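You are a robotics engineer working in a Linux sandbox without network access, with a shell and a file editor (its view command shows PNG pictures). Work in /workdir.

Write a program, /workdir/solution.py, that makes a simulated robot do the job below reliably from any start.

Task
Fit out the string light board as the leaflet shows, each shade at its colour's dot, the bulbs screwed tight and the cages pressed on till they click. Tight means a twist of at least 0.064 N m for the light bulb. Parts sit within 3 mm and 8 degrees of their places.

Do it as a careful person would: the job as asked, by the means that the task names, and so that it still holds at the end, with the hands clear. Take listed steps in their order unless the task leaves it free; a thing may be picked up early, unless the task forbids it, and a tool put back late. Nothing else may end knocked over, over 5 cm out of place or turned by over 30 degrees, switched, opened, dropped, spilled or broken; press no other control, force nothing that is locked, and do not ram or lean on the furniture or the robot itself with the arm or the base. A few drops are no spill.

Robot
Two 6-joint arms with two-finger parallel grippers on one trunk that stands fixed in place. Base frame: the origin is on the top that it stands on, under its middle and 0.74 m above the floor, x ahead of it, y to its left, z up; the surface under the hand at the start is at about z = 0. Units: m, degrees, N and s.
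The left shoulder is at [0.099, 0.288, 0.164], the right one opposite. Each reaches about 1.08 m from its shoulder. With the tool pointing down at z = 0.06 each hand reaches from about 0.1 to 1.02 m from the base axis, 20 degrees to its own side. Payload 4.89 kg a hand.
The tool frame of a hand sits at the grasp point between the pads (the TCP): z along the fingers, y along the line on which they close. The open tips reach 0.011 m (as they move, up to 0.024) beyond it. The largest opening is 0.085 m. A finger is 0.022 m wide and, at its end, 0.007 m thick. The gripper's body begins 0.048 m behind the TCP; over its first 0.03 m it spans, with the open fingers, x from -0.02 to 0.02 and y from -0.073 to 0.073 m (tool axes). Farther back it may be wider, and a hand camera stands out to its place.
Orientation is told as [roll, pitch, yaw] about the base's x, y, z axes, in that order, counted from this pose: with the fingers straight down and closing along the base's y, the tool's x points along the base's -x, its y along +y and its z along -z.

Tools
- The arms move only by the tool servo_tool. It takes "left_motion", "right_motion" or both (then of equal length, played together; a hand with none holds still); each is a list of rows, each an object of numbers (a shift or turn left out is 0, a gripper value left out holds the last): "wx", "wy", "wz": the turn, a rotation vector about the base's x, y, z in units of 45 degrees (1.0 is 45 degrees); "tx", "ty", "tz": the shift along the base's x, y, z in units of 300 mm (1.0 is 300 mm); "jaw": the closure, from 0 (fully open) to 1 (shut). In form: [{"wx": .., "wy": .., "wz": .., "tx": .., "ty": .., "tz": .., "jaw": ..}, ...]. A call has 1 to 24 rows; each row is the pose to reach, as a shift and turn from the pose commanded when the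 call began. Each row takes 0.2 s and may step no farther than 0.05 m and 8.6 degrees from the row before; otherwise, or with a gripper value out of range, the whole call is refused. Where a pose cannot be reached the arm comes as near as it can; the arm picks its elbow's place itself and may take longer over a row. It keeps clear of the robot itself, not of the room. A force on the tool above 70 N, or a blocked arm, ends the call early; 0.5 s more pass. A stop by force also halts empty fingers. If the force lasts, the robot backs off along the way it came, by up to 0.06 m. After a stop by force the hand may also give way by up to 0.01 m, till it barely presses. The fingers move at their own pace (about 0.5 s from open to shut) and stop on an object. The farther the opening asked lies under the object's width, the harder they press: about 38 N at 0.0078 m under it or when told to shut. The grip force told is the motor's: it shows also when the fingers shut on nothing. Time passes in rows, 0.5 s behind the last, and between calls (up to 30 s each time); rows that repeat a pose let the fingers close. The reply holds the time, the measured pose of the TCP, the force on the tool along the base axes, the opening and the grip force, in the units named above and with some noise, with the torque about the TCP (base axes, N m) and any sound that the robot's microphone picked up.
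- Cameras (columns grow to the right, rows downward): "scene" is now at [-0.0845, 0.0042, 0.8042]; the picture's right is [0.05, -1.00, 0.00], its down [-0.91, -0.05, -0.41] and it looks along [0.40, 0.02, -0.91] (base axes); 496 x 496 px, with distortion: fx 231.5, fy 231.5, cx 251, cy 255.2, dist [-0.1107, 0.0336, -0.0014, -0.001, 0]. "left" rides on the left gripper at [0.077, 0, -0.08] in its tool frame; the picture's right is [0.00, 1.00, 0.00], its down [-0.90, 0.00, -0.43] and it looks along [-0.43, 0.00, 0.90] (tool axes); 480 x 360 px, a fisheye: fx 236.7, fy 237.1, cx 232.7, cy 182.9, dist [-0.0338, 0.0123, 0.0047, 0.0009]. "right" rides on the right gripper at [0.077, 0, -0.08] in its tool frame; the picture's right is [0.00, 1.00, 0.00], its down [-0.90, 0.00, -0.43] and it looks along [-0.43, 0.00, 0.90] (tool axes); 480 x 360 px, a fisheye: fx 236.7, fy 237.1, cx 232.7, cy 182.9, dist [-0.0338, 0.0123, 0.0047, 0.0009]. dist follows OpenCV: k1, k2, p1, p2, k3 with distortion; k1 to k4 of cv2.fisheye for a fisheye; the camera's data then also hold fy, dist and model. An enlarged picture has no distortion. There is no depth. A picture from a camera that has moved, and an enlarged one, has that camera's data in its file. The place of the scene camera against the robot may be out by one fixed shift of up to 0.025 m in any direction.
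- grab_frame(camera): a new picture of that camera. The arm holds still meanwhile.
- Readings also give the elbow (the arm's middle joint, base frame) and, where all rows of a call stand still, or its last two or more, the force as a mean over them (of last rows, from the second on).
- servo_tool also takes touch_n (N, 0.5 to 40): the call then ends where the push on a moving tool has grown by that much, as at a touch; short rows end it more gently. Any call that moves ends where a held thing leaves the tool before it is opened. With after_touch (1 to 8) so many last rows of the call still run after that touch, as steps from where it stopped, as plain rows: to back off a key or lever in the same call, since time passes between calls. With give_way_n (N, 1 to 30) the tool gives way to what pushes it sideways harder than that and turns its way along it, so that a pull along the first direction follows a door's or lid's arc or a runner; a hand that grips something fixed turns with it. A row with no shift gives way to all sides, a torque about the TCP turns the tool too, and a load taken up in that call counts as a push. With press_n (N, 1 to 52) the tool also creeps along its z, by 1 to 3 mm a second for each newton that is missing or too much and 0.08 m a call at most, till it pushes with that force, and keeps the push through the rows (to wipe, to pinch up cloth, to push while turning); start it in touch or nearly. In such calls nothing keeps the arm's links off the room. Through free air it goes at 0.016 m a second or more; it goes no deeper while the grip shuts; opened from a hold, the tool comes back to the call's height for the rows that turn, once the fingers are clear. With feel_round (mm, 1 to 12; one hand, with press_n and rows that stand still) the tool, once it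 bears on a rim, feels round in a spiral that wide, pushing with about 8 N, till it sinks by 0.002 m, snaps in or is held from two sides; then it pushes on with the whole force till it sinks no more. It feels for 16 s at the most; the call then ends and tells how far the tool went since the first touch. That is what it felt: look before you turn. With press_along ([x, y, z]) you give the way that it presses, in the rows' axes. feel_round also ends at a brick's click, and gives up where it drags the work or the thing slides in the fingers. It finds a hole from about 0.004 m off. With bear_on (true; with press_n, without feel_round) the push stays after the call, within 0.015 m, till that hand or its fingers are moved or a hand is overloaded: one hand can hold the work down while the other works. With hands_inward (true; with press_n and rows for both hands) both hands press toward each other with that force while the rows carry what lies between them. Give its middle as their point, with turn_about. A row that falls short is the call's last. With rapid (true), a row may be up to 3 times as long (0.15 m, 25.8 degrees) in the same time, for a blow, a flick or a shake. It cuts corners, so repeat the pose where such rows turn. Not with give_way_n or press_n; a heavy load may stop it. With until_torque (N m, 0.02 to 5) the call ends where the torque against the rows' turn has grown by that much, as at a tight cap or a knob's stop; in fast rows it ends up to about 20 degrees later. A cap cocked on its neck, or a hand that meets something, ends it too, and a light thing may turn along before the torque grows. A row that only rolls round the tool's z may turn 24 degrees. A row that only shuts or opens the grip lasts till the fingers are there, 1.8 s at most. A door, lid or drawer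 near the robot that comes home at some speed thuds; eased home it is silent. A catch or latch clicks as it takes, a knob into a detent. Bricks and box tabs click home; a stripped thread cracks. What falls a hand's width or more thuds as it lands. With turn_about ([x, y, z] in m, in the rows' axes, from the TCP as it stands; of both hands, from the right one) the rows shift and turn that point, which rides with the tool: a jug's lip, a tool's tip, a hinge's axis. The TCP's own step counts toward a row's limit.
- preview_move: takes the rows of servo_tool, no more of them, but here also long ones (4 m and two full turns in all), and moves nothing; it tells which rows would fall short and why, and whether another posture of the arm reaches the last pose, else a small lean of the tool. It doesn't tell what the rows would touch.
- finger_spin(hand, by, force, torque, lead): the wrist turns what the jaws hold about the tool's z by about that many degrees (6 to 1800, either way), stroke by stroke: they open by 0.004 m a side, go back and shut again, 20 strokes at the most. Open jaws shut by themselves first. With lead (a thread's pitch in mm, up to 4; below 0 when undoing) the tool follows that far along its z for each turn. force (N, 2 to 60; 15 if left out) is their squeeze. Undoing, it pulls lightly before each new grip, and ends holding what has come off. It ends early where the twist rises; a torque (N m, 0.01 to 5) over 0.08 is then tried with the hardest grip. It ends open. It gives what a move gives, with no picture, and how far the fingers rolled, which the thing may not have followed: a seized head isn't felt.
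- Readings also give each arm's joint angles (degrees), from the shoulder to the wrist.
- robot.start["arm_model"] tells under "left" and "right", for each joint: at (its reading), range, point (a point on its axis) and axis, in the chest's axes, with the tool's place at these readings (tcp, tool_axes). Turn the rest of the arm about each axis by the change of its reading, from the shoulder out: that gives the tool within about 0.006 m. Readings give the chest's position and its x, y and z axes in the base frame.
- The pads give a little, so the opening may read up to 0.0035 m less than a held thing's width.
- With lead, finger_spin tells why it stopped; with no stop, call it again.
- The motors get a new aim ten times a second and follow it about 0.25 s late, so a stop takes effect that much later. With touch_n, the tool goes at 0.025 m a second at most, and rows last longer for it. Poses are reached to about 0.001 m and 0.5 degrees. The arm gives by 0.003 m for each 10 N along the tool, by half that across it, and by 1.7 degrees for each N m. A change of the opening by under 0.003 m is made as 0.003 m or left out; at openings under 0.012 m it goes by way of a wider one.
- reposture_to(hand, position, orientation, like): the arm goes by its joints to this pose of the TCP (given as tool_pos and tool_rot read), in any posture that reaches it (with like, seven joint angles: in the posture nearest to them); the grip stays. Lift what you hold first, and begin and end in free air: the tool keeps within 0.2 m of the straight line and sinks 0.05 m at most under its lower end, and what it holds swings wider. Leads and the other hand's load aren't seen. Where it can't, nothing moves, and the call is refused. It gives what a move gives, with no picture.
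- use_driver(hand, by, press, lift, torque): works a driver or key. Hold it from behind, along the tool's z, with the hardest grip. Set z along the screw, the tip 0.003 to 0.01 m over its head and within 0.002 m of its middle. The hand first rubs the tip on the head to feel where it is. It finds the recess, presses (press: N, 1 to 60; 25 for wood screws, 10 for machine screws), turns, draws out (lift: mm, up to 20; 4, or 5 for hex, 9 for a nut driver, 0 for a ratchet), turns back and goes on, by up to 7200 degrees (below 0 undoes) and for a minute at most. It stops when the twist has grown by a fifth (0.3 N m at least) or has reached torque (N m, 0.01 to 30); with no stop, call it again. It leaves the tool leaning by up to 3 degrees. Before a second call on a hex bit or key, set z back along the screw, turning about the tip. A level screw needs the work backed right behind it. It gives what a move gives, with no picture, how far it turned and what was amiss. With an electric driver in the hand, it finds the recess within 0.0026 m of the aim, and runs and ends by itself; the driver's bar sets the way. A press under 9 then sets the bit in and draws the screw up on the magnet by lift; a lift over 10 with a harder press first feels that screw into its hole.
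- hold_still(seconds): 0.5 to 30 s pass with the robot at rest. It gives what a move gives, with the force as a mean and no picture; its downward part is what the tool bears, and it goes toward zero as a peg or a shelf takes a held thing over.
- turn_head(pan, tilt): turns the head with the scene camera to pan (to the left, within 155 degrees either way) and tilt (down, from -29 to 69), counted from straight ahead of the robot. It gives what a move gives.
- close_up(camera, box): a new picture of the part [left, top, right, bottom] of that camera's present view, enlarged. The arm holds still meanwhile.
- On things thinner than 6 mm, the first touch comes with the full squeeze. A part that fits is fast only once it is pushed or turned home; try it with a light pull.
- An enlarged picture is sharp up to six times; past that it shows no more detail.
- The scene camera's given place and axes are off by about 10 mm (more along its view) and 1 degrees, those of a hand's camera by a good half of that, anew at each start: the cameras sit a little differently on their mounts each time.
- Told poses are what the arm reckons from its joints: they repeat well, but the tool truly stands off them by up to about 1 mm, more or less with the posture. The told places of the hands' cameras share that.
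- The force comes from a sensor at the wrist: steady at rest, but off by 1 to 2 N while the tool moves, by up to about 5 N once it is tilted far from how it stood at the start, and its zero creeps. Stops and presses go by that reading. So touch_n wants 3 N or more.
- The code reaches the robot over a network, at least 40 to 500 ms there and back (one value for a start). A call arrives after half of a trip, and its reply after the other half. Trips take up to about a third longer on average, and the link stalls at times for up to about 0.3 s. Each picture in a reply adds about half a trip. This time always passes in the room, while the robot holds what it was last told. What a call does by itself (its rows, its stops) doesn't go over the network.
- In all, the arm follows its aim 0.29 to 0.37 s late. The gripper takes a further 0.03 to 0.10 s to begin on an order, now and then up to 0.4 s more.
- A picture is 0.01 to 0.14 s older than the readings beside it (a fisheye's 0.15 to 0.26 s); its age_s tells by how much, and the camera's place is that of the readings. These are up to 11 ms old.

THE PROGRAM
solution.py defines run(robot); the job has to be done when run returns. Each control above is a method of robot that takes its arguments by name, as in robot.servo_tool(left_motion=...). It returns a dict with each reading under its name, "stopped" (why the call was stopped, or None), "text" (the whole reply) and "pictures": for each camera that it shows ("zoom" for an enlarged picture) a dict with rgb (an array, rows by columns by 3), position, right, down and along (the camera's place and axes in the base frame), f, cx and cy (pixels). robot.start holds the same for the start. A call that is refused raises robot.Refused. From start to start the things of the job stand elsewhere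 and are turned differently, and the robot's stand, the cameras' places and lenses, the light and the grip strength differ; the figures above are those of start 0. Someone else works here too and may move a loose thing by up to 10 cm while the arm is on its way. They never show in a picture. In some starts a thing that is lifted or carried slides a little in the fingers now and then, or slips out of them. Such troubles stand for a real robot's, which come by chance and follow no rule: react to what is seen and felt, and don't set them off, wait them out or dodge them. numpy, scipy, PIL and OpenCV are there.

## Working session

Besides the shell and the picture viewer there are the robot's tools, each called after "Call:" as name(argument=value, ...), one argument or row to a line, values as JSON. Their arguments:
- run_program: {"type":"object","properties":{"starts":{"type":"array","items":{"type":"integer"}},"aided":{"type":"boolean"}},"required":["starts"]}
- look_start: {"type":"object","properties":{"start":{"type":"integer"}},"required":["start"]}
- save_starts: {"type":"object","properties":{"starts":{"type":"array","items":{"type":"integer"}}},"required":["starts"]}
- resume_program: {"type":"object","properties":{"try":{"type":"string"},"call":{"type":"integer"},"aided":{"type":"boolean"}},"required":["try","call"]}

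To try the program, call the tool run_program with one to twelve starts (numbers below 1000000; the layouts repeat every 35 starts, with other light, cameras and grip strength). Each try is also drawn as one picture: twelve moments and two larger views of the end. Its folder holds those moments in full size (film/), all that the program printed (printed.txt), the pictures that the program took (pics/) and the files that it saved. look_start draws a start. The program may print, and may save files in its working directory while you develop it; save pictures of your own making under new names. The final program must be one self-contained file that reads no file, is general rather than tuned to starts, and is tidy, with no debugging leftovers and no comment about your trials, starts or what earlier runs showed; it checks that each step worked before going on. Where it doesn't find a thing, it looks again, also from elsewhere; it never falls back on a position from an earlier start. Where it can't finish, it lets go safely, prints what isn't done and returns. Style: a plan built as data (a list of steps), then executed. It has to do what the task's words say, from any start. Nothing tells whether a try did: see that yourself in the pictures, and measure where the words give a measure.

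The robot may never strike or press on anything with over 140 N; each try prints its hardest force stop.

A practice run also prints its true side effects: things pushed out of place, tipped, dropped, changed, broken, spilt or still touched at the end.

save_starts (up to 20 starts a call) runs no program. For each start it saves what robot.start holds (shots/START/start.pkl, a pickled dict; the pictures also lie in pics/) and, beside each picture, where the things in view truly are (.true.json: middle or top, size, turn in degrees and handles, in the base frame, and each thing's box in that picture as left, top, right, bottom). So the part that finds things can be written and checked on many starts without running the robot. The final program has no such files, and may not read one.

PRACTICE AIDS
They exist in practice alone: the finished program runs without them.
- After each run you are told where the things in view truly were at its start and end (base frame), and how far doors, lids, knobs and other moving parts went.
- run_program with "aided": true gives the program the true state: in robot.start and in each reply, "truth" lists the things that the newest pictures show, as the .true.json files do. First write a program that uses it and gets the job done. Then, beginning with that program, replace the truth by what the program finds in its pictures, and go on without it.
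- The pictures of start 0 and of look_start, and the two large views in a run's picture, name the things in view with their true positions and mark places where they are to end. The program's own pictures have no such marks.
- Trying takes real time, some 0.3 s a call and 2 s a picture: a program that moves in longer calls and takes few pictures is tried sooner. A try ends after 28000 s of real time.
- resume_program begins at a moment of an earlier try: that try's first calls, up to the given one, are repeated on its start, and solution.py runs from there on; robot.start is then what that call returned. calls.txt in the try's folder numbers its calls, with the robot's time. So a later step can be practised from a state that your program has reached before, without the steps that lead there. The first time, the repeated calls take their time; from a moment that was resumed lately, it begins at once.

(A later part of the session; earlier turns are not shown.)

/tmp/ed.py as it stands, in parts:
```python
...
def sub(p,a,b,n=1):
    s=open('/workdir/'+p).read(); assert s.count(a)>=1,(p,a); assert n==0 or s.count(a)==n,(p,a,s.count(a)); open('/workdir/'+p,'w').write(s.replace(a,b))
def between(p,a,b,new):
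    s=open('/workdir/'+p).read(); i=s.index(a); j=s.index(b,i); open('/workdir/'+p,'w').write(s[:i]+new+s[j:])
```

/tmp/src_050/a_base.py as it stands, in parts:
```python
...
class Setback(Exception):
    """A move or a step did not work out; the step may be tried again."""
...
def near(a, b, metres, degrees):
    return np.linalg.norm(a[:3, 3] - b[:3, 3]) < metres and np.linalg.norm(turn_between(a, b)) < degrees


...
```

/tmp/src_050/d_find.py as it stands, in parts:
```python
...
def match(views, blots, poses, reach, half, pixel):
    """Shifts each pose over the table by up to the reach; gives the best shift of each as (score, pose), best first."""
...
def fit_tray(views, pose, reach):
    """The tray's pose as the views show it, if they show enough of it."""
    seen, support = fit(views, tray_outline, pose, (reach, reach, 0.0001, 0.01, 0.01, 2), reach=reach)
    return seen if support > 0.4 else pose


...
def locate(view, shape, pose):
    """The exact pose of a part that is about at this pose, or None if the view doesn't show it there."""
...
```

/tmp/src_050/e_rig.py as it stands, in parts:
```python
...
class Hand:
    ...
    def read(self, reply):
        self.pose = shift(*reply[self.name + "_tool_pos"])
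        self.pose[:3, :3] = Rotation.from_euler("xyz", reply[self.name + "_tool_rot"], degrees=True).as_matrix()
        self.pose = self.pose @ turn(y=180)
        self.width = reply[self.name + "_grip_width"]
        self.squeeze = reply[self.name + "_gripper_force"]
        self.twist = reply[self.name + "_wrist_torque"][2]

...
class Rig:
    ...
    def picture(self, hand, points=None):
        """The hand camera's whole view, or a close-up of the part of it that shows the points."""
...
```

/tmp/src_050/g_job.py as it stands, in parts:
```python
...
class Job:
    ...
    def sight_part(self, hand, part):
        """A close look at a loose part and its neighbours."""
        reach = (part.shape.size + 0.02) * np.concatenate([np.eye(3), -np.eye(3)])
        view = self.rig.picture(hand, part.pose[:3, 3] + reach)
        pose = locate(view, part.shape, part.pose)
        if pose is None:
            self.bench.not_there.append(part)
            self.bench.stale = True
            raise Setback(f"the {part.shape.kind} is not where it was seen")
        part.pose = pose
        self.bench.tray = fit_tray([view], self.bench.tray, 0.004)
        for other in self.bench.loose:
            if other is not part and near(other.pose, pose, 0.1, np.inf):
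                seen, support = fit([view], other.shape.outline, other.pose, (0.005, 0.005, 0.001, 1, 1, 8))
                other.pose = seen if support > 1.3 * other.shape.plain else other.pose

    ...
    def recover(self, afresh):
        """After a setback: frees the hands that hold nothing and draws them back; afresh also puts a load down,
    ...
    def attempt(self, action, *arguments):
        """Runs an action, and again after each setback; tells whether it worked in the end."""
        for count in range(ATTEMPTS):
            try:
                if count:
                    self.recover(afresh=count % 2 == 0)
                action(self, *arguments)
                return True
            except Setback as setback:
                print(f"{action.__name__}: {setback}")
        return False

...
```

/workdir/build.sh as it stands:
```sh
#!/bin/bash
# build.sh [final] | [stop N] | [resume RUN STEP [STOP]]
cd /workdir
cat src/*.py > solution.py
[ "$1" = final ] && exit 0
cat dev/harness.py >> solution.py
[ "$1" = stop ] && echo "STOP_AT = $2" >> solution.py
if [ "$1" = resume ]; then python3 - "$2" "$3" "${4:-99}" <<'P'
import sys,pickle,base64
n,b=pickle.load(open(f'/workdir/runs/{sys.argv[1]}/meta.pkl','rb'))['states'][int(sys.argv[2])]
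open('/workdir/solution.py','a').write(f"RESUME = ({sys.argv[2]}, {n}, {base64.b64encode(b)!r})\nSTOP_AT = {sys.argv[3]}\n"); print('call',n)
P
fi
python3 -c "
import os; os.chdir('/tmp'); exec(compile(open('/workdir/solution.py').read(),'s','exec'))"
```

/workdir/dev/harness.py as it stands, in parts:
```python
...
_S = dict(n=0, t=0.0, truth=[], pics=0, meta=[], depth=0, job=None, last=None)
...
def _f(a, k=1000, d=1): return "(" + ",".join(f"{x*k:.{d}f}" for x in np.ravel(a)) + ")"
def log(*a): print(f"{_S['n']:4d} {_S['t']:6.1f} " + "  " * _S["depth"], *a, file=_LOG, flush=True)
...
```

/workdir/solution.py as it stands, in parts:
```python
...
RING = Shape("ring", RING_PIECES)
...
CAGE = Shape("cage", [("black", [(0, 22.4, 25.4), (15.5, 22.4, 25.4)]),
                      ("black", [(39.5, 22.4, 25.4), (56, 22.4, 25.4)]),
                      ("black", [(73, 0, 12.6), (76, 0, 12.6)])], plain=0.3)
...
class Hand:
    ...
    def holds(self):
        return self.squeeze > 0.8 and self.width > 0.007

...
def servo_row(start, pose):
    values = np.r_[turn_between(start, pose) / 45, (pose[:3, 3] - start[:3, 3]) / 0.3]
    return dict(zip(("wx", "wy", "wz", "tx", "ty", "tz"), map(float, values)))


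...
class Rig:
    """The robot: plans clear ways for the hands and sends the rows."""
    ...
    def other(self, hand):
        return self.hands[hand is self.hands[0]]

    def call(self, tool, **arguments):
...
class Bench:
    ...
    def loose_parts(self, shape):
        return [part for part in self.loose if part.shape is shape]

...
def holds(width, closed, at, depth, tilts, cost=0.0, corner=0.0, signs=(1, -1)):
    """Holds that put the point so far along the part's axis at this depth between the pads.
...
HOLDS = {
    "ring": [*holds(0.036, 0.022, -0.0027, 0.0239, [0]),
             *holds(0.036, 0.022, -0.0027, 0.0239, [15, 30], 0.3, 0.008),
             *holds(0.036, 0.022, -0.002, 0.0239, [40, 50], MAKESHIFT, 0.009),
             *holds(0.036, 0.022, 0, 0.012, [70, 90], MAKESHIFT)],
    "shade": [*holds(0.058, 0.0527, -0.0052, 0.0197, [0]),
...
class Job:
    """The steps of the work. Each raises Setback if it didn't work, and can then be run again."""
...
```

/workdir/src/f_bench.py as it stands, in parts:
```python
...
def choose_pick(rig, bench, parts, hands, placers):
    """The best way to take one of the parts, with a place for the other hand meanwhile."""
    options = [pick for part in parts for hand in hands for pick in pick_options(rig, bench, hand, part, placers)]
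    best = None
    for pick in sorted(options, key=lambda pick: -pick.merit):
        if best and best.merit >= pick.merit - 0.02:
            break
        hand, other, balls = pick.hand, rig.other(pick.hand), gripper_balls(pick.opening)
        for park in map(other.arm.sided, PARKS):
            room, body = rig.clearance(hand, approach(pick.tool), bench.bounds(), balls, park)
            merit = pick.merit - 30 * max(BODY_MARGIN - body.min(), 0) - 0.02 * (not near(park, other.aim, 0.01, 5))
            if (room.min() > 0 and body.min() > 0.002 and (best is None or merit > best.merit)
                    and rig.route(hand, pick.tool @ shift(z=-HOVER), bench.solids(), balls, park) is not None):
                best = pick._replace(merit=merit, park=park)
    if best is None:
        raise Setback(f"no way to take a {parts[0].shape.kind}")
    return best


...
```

```bash
cd /workdir && grep -B14 -A14 "SETBACK.*make way" runs/048_start48/log.txt | cut -c1-150 | head -60; cat src/c_view.py | sed -n 110,263p
```

```text
 247  436.5      . R 24r (439.7,-300.3,300.0) (-0,0,0) w76.8 g0.0 F(-1.3,-0.4,0.6) Tz0.000   
 248  441.9      . R 23r (267.4,324.3,224.0) (5,-28,149) w76.8 g0.1 F(-0.6,1.1,0.5) Tz0.080   
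 249  444.1      . R 8r (225.2,358.9,81.0) (0,-30,160) w76.8 g0.1 F(-1.1,0.8,1.4) Tz0.050   
 249  444.1      sight_part 
 250  444.1        fit shade sup0.96 at(190.7,369.5,9.1) tilt0.4 moved(-0.3,-2.5,0.6) err(-2.3,-2.5,0.1) tilt0 yaw-68.0
 250  444.1        fit shade sup0.77 at(190.7,369.5,9.1) tilt179.7 moved(-0.1,0.0,-0.0) err(-2.3,-2.5,0.1) tilt0 yaw-68.0
 250  444.1      pick right part(190,370,9) tilt30 gap26.5 open76 cost0.2 cpu0.1
 251  445.3      . R 1r (225.3,359.0,81.1) (0,-30,160) w76.8 g0.0 F(-1.2,0.9,1.3) Tz0.060   
 251  445.3      close_on 
 252  446.1        . R 1r (224.2,357.9,79.9) (0,-30,160) w76.8 g0.0 F(-1.2,0.9,1.6) Tz0.050   
 253  449.4        . R 2r (193.4,369.1,23.8) (0,-30,160) w76.8 g0.1 F(-0.3,0.6,1.2) Tz0.050 {'touch_n': 6}  
 254  450.8        . R 3r (193.7,369.0,24.7) (-0,-30,160) w56.0 g17.6 F(-1.1,0.8,1.7) Tz0.050   
 255  452.2      . R 4r (215.0,360.9,62.9) (0,-30,160) w56.0 g17.9 F(-1.5,0.9,0.3) Tz0.050   
 255  452.2    line_up 
 255  452.2      SETBACK the left arm can't make way
 255  452.2  recover 
 256  454.1    . R 6r (238.2,352.9,105.8) (0,-30,160) w56.0 g17.6 F(-0.7,0.8,0.3) Tz0.050   
 256  454.1  put_on pink 4
 256  454.1    line_up 
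 256  454.1      SETBACK the left arm can't make way
 256  454.1  recover 
 257  456.9    . R 6r (261.8,344.0,149.8) (0,-30,160) w56.0 g18.1 F(-0.4,1.2,0.0) Tz0.090   
 257  456.9    stand_clear 
 257  456.9      put_down 
 258  460.3        . R 10r (153.4,180.1,65.2) (0,-30,180) w56.0 g17.4 F(-0.3,1.4,0.7) Tz0.120   
 259  462.5        . R 1r (153.3,180.1,26.2) (0,-30,180) w56.0 g18.0 F(-0.8,1.1,0.4) Tz0.110 {'touch_n': 4}  
 259  462.5        let_go 
 260  464.0          . R 3r (153.3,180.2,26.2) (0,-30,-180) w70.4 g0.1 F(-0.8,1.2,1.1) Tz0.120   
 261  465.0          . R 2r (169.1,180.1,52.1) (0,-30,-180) w70.4 g0.0 F(-0.6,1.0,0.4) Tz0.080   
 262  471.9      . R 24r (301.1,-217.6,281.7) (5,4,51) w70.4 g0.0 F(-0.3,0.2,0.4) Tz0.000   
 263  477.3      . R 24r (119.6,-850.1,380.1) (0,0,-60) w70.4 g0.1 F(-0.2,-0.3,0.0) Tz0.000   
 263  477.3  put_on pink 4
 263  477.3    inspect 
 264  483.7      . L 24r (440.1,299.9,299.8) (-0,-0,0) w71.2 g0.1 F(0.1,0.7,0.1) Tz0.030   
        grazing = np.sqrt(spans[ahead] ** 2 - radii[ahead] ** 2)
        seen[seen] = ~((along > grazing) & (along < depth[seen][:, None] + 0.3 * radii[ahead])).any(axis=1)
        return seen


def grid(centre, half, pixel, height):
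    """Points on a level plane; rows run along y and columns along x."""
    steps = np.round(np.broadcast_to(half, 2) / pixel).astype(int)
    x, y = np.meshgrid(*(centre[k] + pixel * np.arange(-steps[k], steps[k] + 1) for k in (0, 1)))
    return np.stack([x, y, np.full(x.shape, height)], axis=-1)


# ---------------------------------------------------------------- shapes

def circle(radius, z, count=24, centre=(0, 0)):
    angles = np.linspace(0, 2 * np.pi, count, endpoint=False)
    return np.column_stack([radius * np.cos(angles), radius * np.sin(angles), 0 * angles]) + (*centre, z)


def box_corners(x, y, z):
    return np.array([(a, b, c) for a in x for b in y for c in z], float)


# A patch of one colour in a thing's silhouette: the hull of some points, less what shows through all the holes.
Blot = namedtuple("Blot", "colour weight points holes", defaults=((),))


class Shape:
    """A round part. Each of its pieces is a colour with rows of height, inner and outer radius in millimetres.

    plain: the share of its outline that must lie on edges of a close picture for it to count as seen.
    squash: the share of its width along y that the outline has.
    """

    def __init__(self, kind, pieces, plain=0.5, squash=1.0):
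        self.kind, self.plain, self.scale = kind, plain, np.array([1, squash, 1])
        rows = np.concatenate([rows for _, rows in pieces])
        middle = (rows[:, 0].min() + rows[:, 0].max()) / 2
        self.pieces = [(colour, (np.array(rows, float) - (middle, 0, 0)) / 1000) for colour, rows in pieces]
        self.half_length = (rows[:, 0].max() - middle) / 1000
        self.radius = rows[:, 2].max() / 1000
        self.size = np.hypot(self.half_length, self.radius)
        self.flat = self.half_length < self.radius
        self.colour = pieces[-1][0]
        self.blots = self.make_blots()
        self.balls = self.make_balls()
        self.cover = np.array([(0, 0, k * max(self.half_length - 0.6 * self.radius, 0), 1.15 * self.radius)
                               for k in ((0,) if self.flat else (-1, 0, 1))])

    def make_blots(self):
        def hull(colour):
            return np.concatenate([circle(r, z) for tint, rows in self.pieces if tint == colour for z, _, r in rows])
        if self.flat:
            return [Blot(self.colour, 1, hull(self.colour), [circle(r, z) for z, r, _ in self.pieces[0][1]])]
        if any(colour == "white" for colour, _ in self.pieces):
            return [Blot(self.colour, 0.75, hull(self.colour)), Blot("white", 0.25, hull("white"))]
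        return [Blot(self.colour, 1, hull(self.colour))]

    def make_balls(self):
        radius = self.half_length if self.flat else 0.008
        heights = np.linspace(radius - self.half_length, self.half_length - radius, 1 if self.flat else 5)
        rows = np.concatenate([rows for _, rows in self.pieces])
        rings = [circle(max(np.interp(z, rows[:, 0], rows[:, 2]) - radius, 0), z, 10) for z in heights]
        return np.column_stack([np.concatenate(rings), np.full(10 * len(rings), radius)])

    def contains(self, points):
        radius, z = np.hypot(points[..., 0], points[..., 1]), points[..., 2]
        inside = np.zeros(z.shape, bool)
        for heights, inner, outer in (rows.T for _, rows in self.pieces):
            inside |= (radius >= np.interp(z, heights, inner)) & (radius < np.interp(z, heights, outer, 0, 0))
        return inside

    def outline(self, eye):
        """Points of the silhouette seen from the eye, their outward normals and colours, in the part's frame."""
        points, tangents, outward, colours, eye = [], [], [], [], eye / self.scale
        bearing, distance = np.arctan2(eye[1], eye[0]), max(np.hypot(eye[0], eye[1]), 1e-6)
        for colour, rows in self.pieces:
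            before = len(points)
            for column, sign in ((2, 1), (1, -1)):
                for k, (z, r) in enumerate(rows[:, [0, column]]):
                    if r == 0:
                        continue
                    spokes = circle(1, 0, 12 + int(r / 0.0006))
                    end = (k == len(rows) - 1) - (k == 0)
                    points += list(spokes * r + z * UP)
                    tangents += list(np.cross(UP, spokes))
                    outward += list(sign * spokes + end * UP)
                    if end > 0 or sign < 0 or rows[k + 1, 0] - z < 0.003:
                        continue
                    rise, flare = rows[k + 1, 0] - z, rows[k + 1, column] - r
                    cosine = (r + flare / rise * (eye[2] - z)) / distance
                    for side in (-1, 1) if abs(cosine) < 1 else ():
                        spoke = heading(np.degrees(bearing + side * np.arccos(cosine)))
                        for share in np.arange(0.0012, rise, 0.0024) / rise:
                            points.append(spoke * (r + share * flare) + (z + share * rise) * UP)
                            tangents.append(spoke * flare + rise * UP)
                            outward.append(spoke)
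            colours += [colour] * (len(points) - before)
        points = np.array(points)
        rays = unit(points - eye)
        normals = unit(np.cross(tangents, rays))
        normals *= np.sign(dot(normals, np.array(outward)))[:, None]
        depths = np.linspace(-self.size, self.size, 90) - dot(points, rays)[:, None]
        passing = (points + 0.00008 * normals)[:, None] + depths[..., None] * rays[:, None]
        free = ~self.contains(passing).any(axis=1)
        return points[free] * self.scale, unit(normals[free] / self.scale), np.array(colours)[free]

    def solid(self, pose):
        return Solid(pose, (0, 0, self.half_length), self.radius)


RING_PIECES = [("orange", [(0, 13.2, 18), (1.4, 11.8, 18), (6.6, 11.8, 18), (8, 13.2, 18)])]
SHADE_ROWS = [(0, 13, 29), (1.2, 11.8, 29), (3, 11.8, 29), (3.01, 26.5, 29), (17, 26.5, 29)]
BULB_FOOT = [("metal", [(0, 0, 3.5), (4, 0, 6.5), (19, 0, 6.5)]), ("white", [(19, 0, 14.5), (29, 0, 14.5)])]
GLOBE_ROWS = [(29, 0, 14.5), (37, 0, 17.7), (43, 0, 18.55), (66.5, 0, 18.55), (71, 0, 16.9), (74, 0, 12)]
RING = Shape("ring", RING_PIECES)
SHADES = {colour: Shape("shade", [(colour, SHADE_ROWS)]) for colour in COLOURS}
BULB = Shape("bulb", BULB_FOOT + [("cream", GLOBE_ROWS)], plain=0.6)
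CAGE = Shape("cage", [("black", [(0, 22.4, 25.4), (15.5, 22.4, 25.4)]),
                      ("black", [(39.5, 22.4, 25.4), (56, 22.4, 25.4)]),
                      ("black", [(73, 0, 12.6), (76, 0, 12.6)])], plain=0.3)
LOOK_IN_FINGERS = {RING: Shape("ring", RING_PIECES, squash=0.63),
                   BULB: Shape("bulb", BULB_FOOT + [("shaded cream", GLOBE_ROWS)], plain=0.35)}

# The board's frame lies on the table under its middle socket; x points away from the dots, y to the red one.
SOCKET_Y = 0.078 * np.arange(2, -3, -1)
DOT_X, DOT_Z, DOT_RADIUS = -0.0297, 0.0205, 0.0085
PLANK = Solid(shift(-0.001, -0.014, 0.010), (0.040, 0.230, 0.010), 0)
SWITCH_BOX = Solid(shift(0, -0.215, 0.030), (0.027, 0.017, 0.012), 0)
SOCKETS = [Solid(shift(0, y, 0.02), (0, 0, height), radius)
           for y in SOCKET_Y for height, radius in ((0.025, 0.016), (0.041, 0.0114))]
SOCKET_COVER = np.array([(0, y, z, 0.02) for y in SOCKET_Y for z in (0.028, 0.048)])
BOARD_BLOTS = [Blot("wood", 0.4, box_corners((-0.041, 0.039), (-0.244, 0.216), (0.02,)))] + [
    Blot(colour, 0.12, circle(DOT_RADIUS, DOT_Z, 12, (DOT_X, y))) for colour, y in zip(COLOURS, SOCKET_Y)]

TABLE = Solid(shift(0.4, 0, -0.05), (0.6, 2, 0.05), 0)
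TRAY = Solid(shift(z=0.013), (0.025, 0.145, 0.013), 0)
TRAY_BLOTS = [Blot("wood", 1, box_corners((-0.025, 0.025), (-0.145, 0.145), (0, 0.026)))]

# The leaflet's frame lies under the middle of its lower edge; the sheet leans back along x, before the wall.
LEAFLET_TO_WALL, NEAREST_WALL = 0.19, 0.66
LEAFLET = [Solid(turn(y=20) @ shift(0.01, 0, 0.15), (0.01, 0.212, 0.155), 0),
           Solid(shift(0.13, 0, 0.1), (0.07, 0.212, 0.1), 0)]
LEAFLET_BLOTS = [Blot("anything", 1, carry(turn(y=20), box_corners((0,), (-0.21, 0.21), (0.004, 0.14))))]


def wall_at(x):
    return Solid(shift(x + 0.5), (0.5, 2, 2), 0)


def placed(pose, solids):
    return [solid._replace(pose=pose @ solid.pose) for solid in solids]
```

```bash
cd /workdir && python3 - <<'P'
import glob,re
for f in sorted(glob.glob('runs/0[2345]*/log.txt')):
    L=open(f).read().split('\n'); step=''; tclose=0; 
    for i,l in enumerate(L):
        m=re.match(r' *(\d+) +([\d.]+) +(.*)',l)
        if not m: continue
        t=m[3]
        if t.startswith('put_on') or t.startswith('put_'): step=t if t.startswith('put_on') else step
        if t.startswith('close_on'): nclose=int(m[1])
        if 'SETBACK' in t and 'left the tool' in t:
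            prev=[x for x in L[i-3:i] if ' . ' in x][-1]
            print(f.split('/')[1], step[7:], 'call+',int(m[1])-nclose, re.search(r'row \d+',t)[0], re.search(r'\. (. \d+r \S+)',prev)[1], 'thud' if 'thud' in prev else '')
P
```

```text
020_start4 ring 4 call+ 5 row 13 L 16r (189.7,40.2,111.1) 
020_start7 ring 2 call+ 4 row 3 R 3r (261.8,-113.1,70.5) 
020_start7 ring 2 call+ 3 row 3 R 3r (244.4,-145.3,25.4) 
022_start0 cage 1 call+ 17 row 3 L 3r (337.3,154.0,175.5) 
022_start0 cage 1 call+ 22 row 3 L 3r (337.0,153.7,175.6) 
022_start0 cage 1 call+ 27 row 3 L 3r (337.5,153.9,174.9) 
022_start0 cage 1 call+ 32 row 3 L 3r (337.1,154.1,175.3) 
022_start0 cage 1 call+ 37 row 3 L 3r (337.7,153.8,175.8) 
022_start0 cage 1 call+ 42 row 3 L 3r (337.0,154.2,175.2) 
022_start0 cage 1 call+ 47 row 3 L 3r (336.7,153.4,175.2) 
022_start0 cage 1 call+ 52 row 3 L 3r (337.5,153.6,175.2) 
022_start0 cage 2 call+ 20 row 3 L 3r (336.8,76.3,175.3) 
022_start1 cage 1 call+ 16 row 3 R 3r (374.9,-65.0,175.1) 
022_start1 cage 1 call+ 21 row 3 R 3r (374.6,-64.8,175.0) 
022_start1 cage 1 call+ 26 row 3 R 3r (374.3,-64.6,174.8) 
022_start1 cage 1 call+ 31 row 3 R 3r (374.3,-64.5,175.7) 
022_start1 cage 1 call+ 36 row 3 R 3r (373.8,-64.8,175.2) 
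022_start1 cage 1 call+ 41 row 3 R 3r (374.3,-64.8,175.2) 
022_start1 cage 1 call+ 46 row 3 R 3r (374.5,-64.3,175.2) 
022_start1 cage 1 call+ 51 row 3 R 3r (374.4,-64.7,175.2) 
022_start10 cage 1 call+ 17 row 3 R 3r (330.9,75.7,174.1) 
022_start10 cage 1 call+ 22 row 3 R 3r (331.1,75.4,175.2) 
022_start10 cage 1 call+ 27 row 3 R 3r (331.2,75.5,174.6) 
022_start10 cage 1 call+ 32 row 3 R 3r (331.0,75.9,175.2) 
022_start10 cage 1 call+ 37 row 3 R 3r (331.4,75.7,175.5) 
022_start10 cage 1 call+ 42 row 3 R 3r (330.8,75.6,174.5) 
022_start10 cage 1 call+ 47 row 3 R 3r (331.1,75.0,175.2) 
022_start10 cage 1 call+ 52 row 3 R 3r (330.7,75.4,175.5) 
022_start11 cage 1 call+ 21 row 3 L 3r (350.9,47.6,174.5) 
022_start11 cage 1 call+ 26 row 3 L 3r (350.3,47.3,175.2) 
022_start11 cage 1 call+ 31 row 3 L 3r (351.2,46.6,174.6) 
022_start11 cage 1 call+ 36 row 3 L 3r (351.1,46.7,174.9) 
022_start11 cage 1 call+ 41 row 3 L 3r (351.1,46.7,175.3) 
022_start11 cage 1 call+ 46 row 3 L 3r (350.3,47.1,174.9) 
022_start11 cage 1 call+ 51 row 3 L 3r (351.0,47.4,175.5) 
022_start11 cage 1 call+ 56 row 3 L 3r (351.3,47.3,174.8) 
022_start2 cage 1 call+ 18 row 3 R 3r (377.4,20.8,175.5) 
022_start2 cage 1 call+ 23 row 3 R 3r (376.9,20.3,174.9) 
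022_start2 cage 1 call+ 28 row 3 R 3r (376.9,20.6,175.2) 
022_start2 cage 1 call+ 33 row 3 R 3r (377.1,20.7,175.4) 
022_start2 cage 1 call+ 38 row 3 R 3r (377.1,20.7,175.1) 
022_start2 cage 1 call+ 43 row 3 R 3r (377.0,20.0,174.9) 
022_start4 cage 1 call+ 16 row 3 R 3r (361.3,67.2,175.6) 
022_start4 cage 1 call+ 21 row 3 R 3r (361.5,66.6,175.8) 
022_start4 cage 1 call+ 26 row 3 R 3r (361.7,66.1,175.6) 
022_start4 cage 1 call+ 31 row 3 R 3r (361.3,66.3,175.2) 
022_start4 cage 1 call+ 36 row 3 R 3r (361.7,66.5,175.5) 
022_start4 cage 1 call+ 41 row 3 R 3r (361.6,66.5,175.8) 
022_start4 cage 1 call+ 46 row 3 R 3r (361.7,66.7,175.1) 
022_start4 cage 1 call+ 51 row 3 R 3r (361.5,66.8,175.7) 
022_start4 cage 2 call+ 19 row 3 L 3r (357.7,-9.9,175.7) 
022_start5 cage 1 call+ 18 row 3 L 3r (382.3,0.4,175.1) 
022_start5 cage 1 call+ 23 row 3 L 3r (381.1,0.3,174.6) 
022_start5 cage 1 call+ 28 row 3 L 3r (381.6,-0.3,175.5) 
022_start5 cage 1 call+ 33 row 3 L 3r (381.9,0.6,175.3) 
022_start5 cage 1 call+ 38 row 3 L 3r (381.8,0.1,174.5) 
022_start7 ring 2 call+ 3 row 3 L 3r (180.8,-92.3,25.2) 
022_start7 cage 1 call+ 16 row 3 R 3r (356.6,11.8,174.3) 
022_start7 cage 1 call+ 21 row 3 R 3r (356.5,11.9,175.3) 
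022_start7 cage 1 call+ 26 row 3 R 3r (356.6,10.9,175.6) 
022_start7 cage 1 call+ 31 row 3 R 3r (356.7,11.5,174.7) 
022_start7 cage 1 call+ 36 row 3 R 3r (356.8,11.9,175.3) 
022_start7 cage 1 call+ 41 row 3 R 3r (356.8,12.2,175.1) 
022_start7 cage 1 call+ 46 row 3 R 3r (357.1,11.4,175.2) 
022_start8 cage 1 call+ 18 row 3 L 3r (376.5,-28.4,175.3) 
022_start8 cage 1 call+ 23 row 3 L 3r (376.5,-28.7,175.0) 
022_start8 cage 1 call+ 28 row 3 L 3r (375.7,-28.3,174.8) 
022_start8 cage 1 call+ 33 row 3 L 3r (376.1,-27.6,174.5) 
022_start8 cage 1 call+ 38 row 3 L 3r (376.3,-28.7,175.0) 
022_start8 cage 1 call+ 43 row 3 L 3r (376.3,-28.7,175.0) 
022_start8 cage 1 call+ 48 row 3 L 3r (375.8,-28.5,175.3) 
022_start8 cage 1 call+ 53 row 3 L 3r (375.9,-28.6,175.4) 
022_start8 cage 2 call+ 20 row 3 L 3r (373.0,-106.5,175.7) 
022_start9 ring 1 call+ 3 row 3 L 3r (272.1,79.4,25.4) 
025_start12 ring 3 call+ 6 row 16 L 16r (370.4,-133.5,95.5) 
025_start14 ring 0 call+ 5 row 11 L 24r (248.8,3.4,124.5) thud
025_start18 ring 2 call+ 4 row 4 R 4r (162.1,98.2,70.7) 
032_start76 ring 1 call+ 5 row 1 L 14r (229.9,-31.2,74.6) 
032_start76 cage 0 call+ 5 row 17 R 24r (240.1,-143.4,100.5) 
032_start81 blue 3 call+ 5 row 10 L 15r (331.8,-113.2,100.1) 
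032_start83 ring 1 call+ 5 row 11 L 13r (330.1,-40.9,122.4) 
032_start83 pink 4 call+ 4 row 3 L 3r (217.6,365.4,63.6) 
035_start106 red 0 call+ 6 row 18 R 21r (262.4,-306.9,124.9) 
037_start20 ring 3 call+ 5 row 7 L 14r (289.7,-13.9,125.4) thud
037_start20 ring 3 call+ 5 row 8 R 13r (360.7,-33.5,125.4) thud
```

```bash
cd /workdir && cat > /tmp/e6.py <<'P'
exec(open('/tmp/ed.py').read())
between('src/g_job.py','''        """A close look at a loose part and its neighbours."""''','''        self.bench.tray = fit_tray([view], self.bench.tray, 0.004)''',
'''        """A close look at a loose part and its neighbours; another one if the part is off the picture's middle."""
        reach = (part.shape.size + 0.02) * np.concatenate([np.eye(3), -np.eye(3)])
        for _ in range(3):
            expected = part.pose
            view = self.rig.picture(hand, expected[:3, 3] + reach)
            pose = locate(view, part.shape, expected)
            if pose is None:
                self.bench.not_there.append(part)
                self.bench.stale = True
                raise Setback(f"the {part.shape.kind} is not where it was seen")
            part.pose = pose
            if near(pose, expected, 0.02, np.inf):
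                break
''')
sub('src/f_bench.py','''    if best is None:
        raise Setback(f"no way to take''','''    if best is None:
        bench.stale = True
        raise Setback(f"no way to take''')
sub('src/g_job.py','''                if count:
                    self.recover(''','''                if count:
                    self.bench.stale |= count % 6 == 0
                    self.recover(''')
P
cat /tmp/ed.py; python3 /tmp/e6.py; grep -n -A24 "def sight_part" src/g_job.py
```

```text
import re
def sub(p,a,b,n=1):
    s=open('/workdir/'+p).read(); assert s.count(a)>=1,(p,a); assert n==0 or s.count(a)==n,(p,a,s.count(a)); open('/workdir/'+p,'w').write(s.replace(a,b))
def between(p,a,b,new):
    s=open('/workdir/'+p).read(); i=s.index(a); j=s.index(b,i); open('/workdir/'+p,'w').write(s[:i]+new+s[j:])
113:    def sight_part(self, hand, part):
114-        """A close look at a loose part and its neighbours; another one if the part is off the picture's middle."""
115-        reach = (part.shape.size + 0.02) * np.concatenate([np.eye(3), -np.eye(3)])
116-        for _ in range(3):
117-            expected = part.pose
118-            view = self.rig.picture(hand, expected[:3, 3] + reach)
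119-            pose = locate(view, part.shape, expected)
120-            if pose is None:
121-                self.bench.not_there.append(part)
122-                self.bench.stale = True
123-                raise Setback(f"the {part.shape.kind} is not where it was seen")
124-            part.pose = pose
125-            if near(pose, expected, 0.02, np.inf):
126-                break
127-        self.bench.tray = fit_tray([view], self.bench.tray, 0.004)
128-        for other in self.bench.loose:
129-            if other is not part and near(other.pose, pose, 0.1, np.inf):
130-                seen, support = fit([view], other.shape.outline, other.pose, (0.005, 0.005, 0.001, 1, 1, 8))
131-                other.pose = seen if support > 1.3 * other.shape.plain else other.pose
132-
133-    def sight_socket(self, hand, socket, points):
134-        """A close-up of the points and the dots round a socket, from which the board's pose is renewed."""
135-        bench, middle = self.bench, np.clip(socket, 1, 3)
136-        dots = box_corners((DOT_X - 0.012,), SOCKET_Y[[middle - 1, middle + 1]] + (0.012, -0.012), (DOT_Z,))
137-        view = self.rig.picture(hand, np.concatenate([carry(bench.board, dots), points]))
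```

```bash
cd /workdir && cat > dev/inject.py <<'P'

# ---- practice only: lets go of each part once in mid-carry
_rng = np.random.default_rng()
ONLY, MAX_SETBACKS, MAX_T = (1, 2, 3), 60, 2300
_fol = Rig.follow
def _follow(self, hand, poses, opening=None, **o):
    poses = list(poses)
    if _S.get("due") and hand.load is not None and hand.holds() and not o and len(poses) >= 8 and self.other(hand).load is None and _rng.random() < 0.7:
        low = [k for k in range(2, len(poses) - 1) if poses[k][2, 3] < 0.2]
        if low:
            k = int(_rng.choice(low)); _S["due"] = False
            _S["known"] = [p.pose for p in _S["job"].bench.loose_parts(hand.load)]
            a = max(0, k - 12)
            if a: _fol(self, hand, poses[:a])
            wide = min(0.045 if hand.load is RING else hand.width + 0.01, 0.085)
            rows = [{**servo_row(hand.aim, p), **({"jaw": 1 - wide / 0.085} if j >= k - 1 else {})} for j, p in enumerate(poses[:k + 2]) if j >= a]
            self.call("servo_tool", **{hand.name + "_motion": rows}); hand.aim, hand.opening = hand.pose, wide
            log("DROP", hand.load.kind, _f(hand.pose[:3, 3], d=0))
            raise Setback("dropped")
    return _fol(self, hand, poses, opening, **o)
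Rig.follow = _follow
_cp2 = choose_pick
def choose_pick(rig, bench, parts, *a):
    if _S.get("known") is not None and len(parts) > 1:
        new = [p for p in parts if not any(near(p.pose, q, 0.02, np.inf) for q in _S["known"])]
        if not new: log("LOST"); print("LOST", parts[0].shape.kind, _S["n"])
        parts = new or parts
    keep = HOLDS["cage"]
    if parts[0].shape is CAGE and not _S.get("ended"): HOLDS["cage"] = keep[-2:]
    try: return _cp2(rig, bench, parts, *a)
    except Setback: _S["ended"] = True; raise
    finally: HOLDS["cage"] = keep
_co = Job.close_on
def _close_on(self, hand, shape, *a):
    if shape is CAGE: _S["ended"] = True
    return _co(self, hand, shape, *a)
Job.close_on = _close_on
_att2 = Job.attempt
def _attempt2(self, action, *a):
    _S["due"], _S["known"] = action.__name__ == "put_on", None
    if a and a[0].socket in ONLY and _S["due"]: print("--", a[0].shape.kind, a[0].socket, _S["n"])
    return _att2(self, action, *a)
Job.attempt = _attempt2
import builtins as _bi
_P_LOG = open("said.txt", "w")
def print(*a, **k):
    _bi.print(*a, file=_P_LOG, flush=True)
    if a and str(a[0]).startswith(("Not done", "ABORT", "calls", "LOST")): _bi.print(*a)
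P
./build.sh && cat dev/inject.py >> solution.py && cd /tmp && python3 -c "exec(compile(open('/workdir/solution.py').read(),'s','exec'))" && echo ok
```

```text
ok
```

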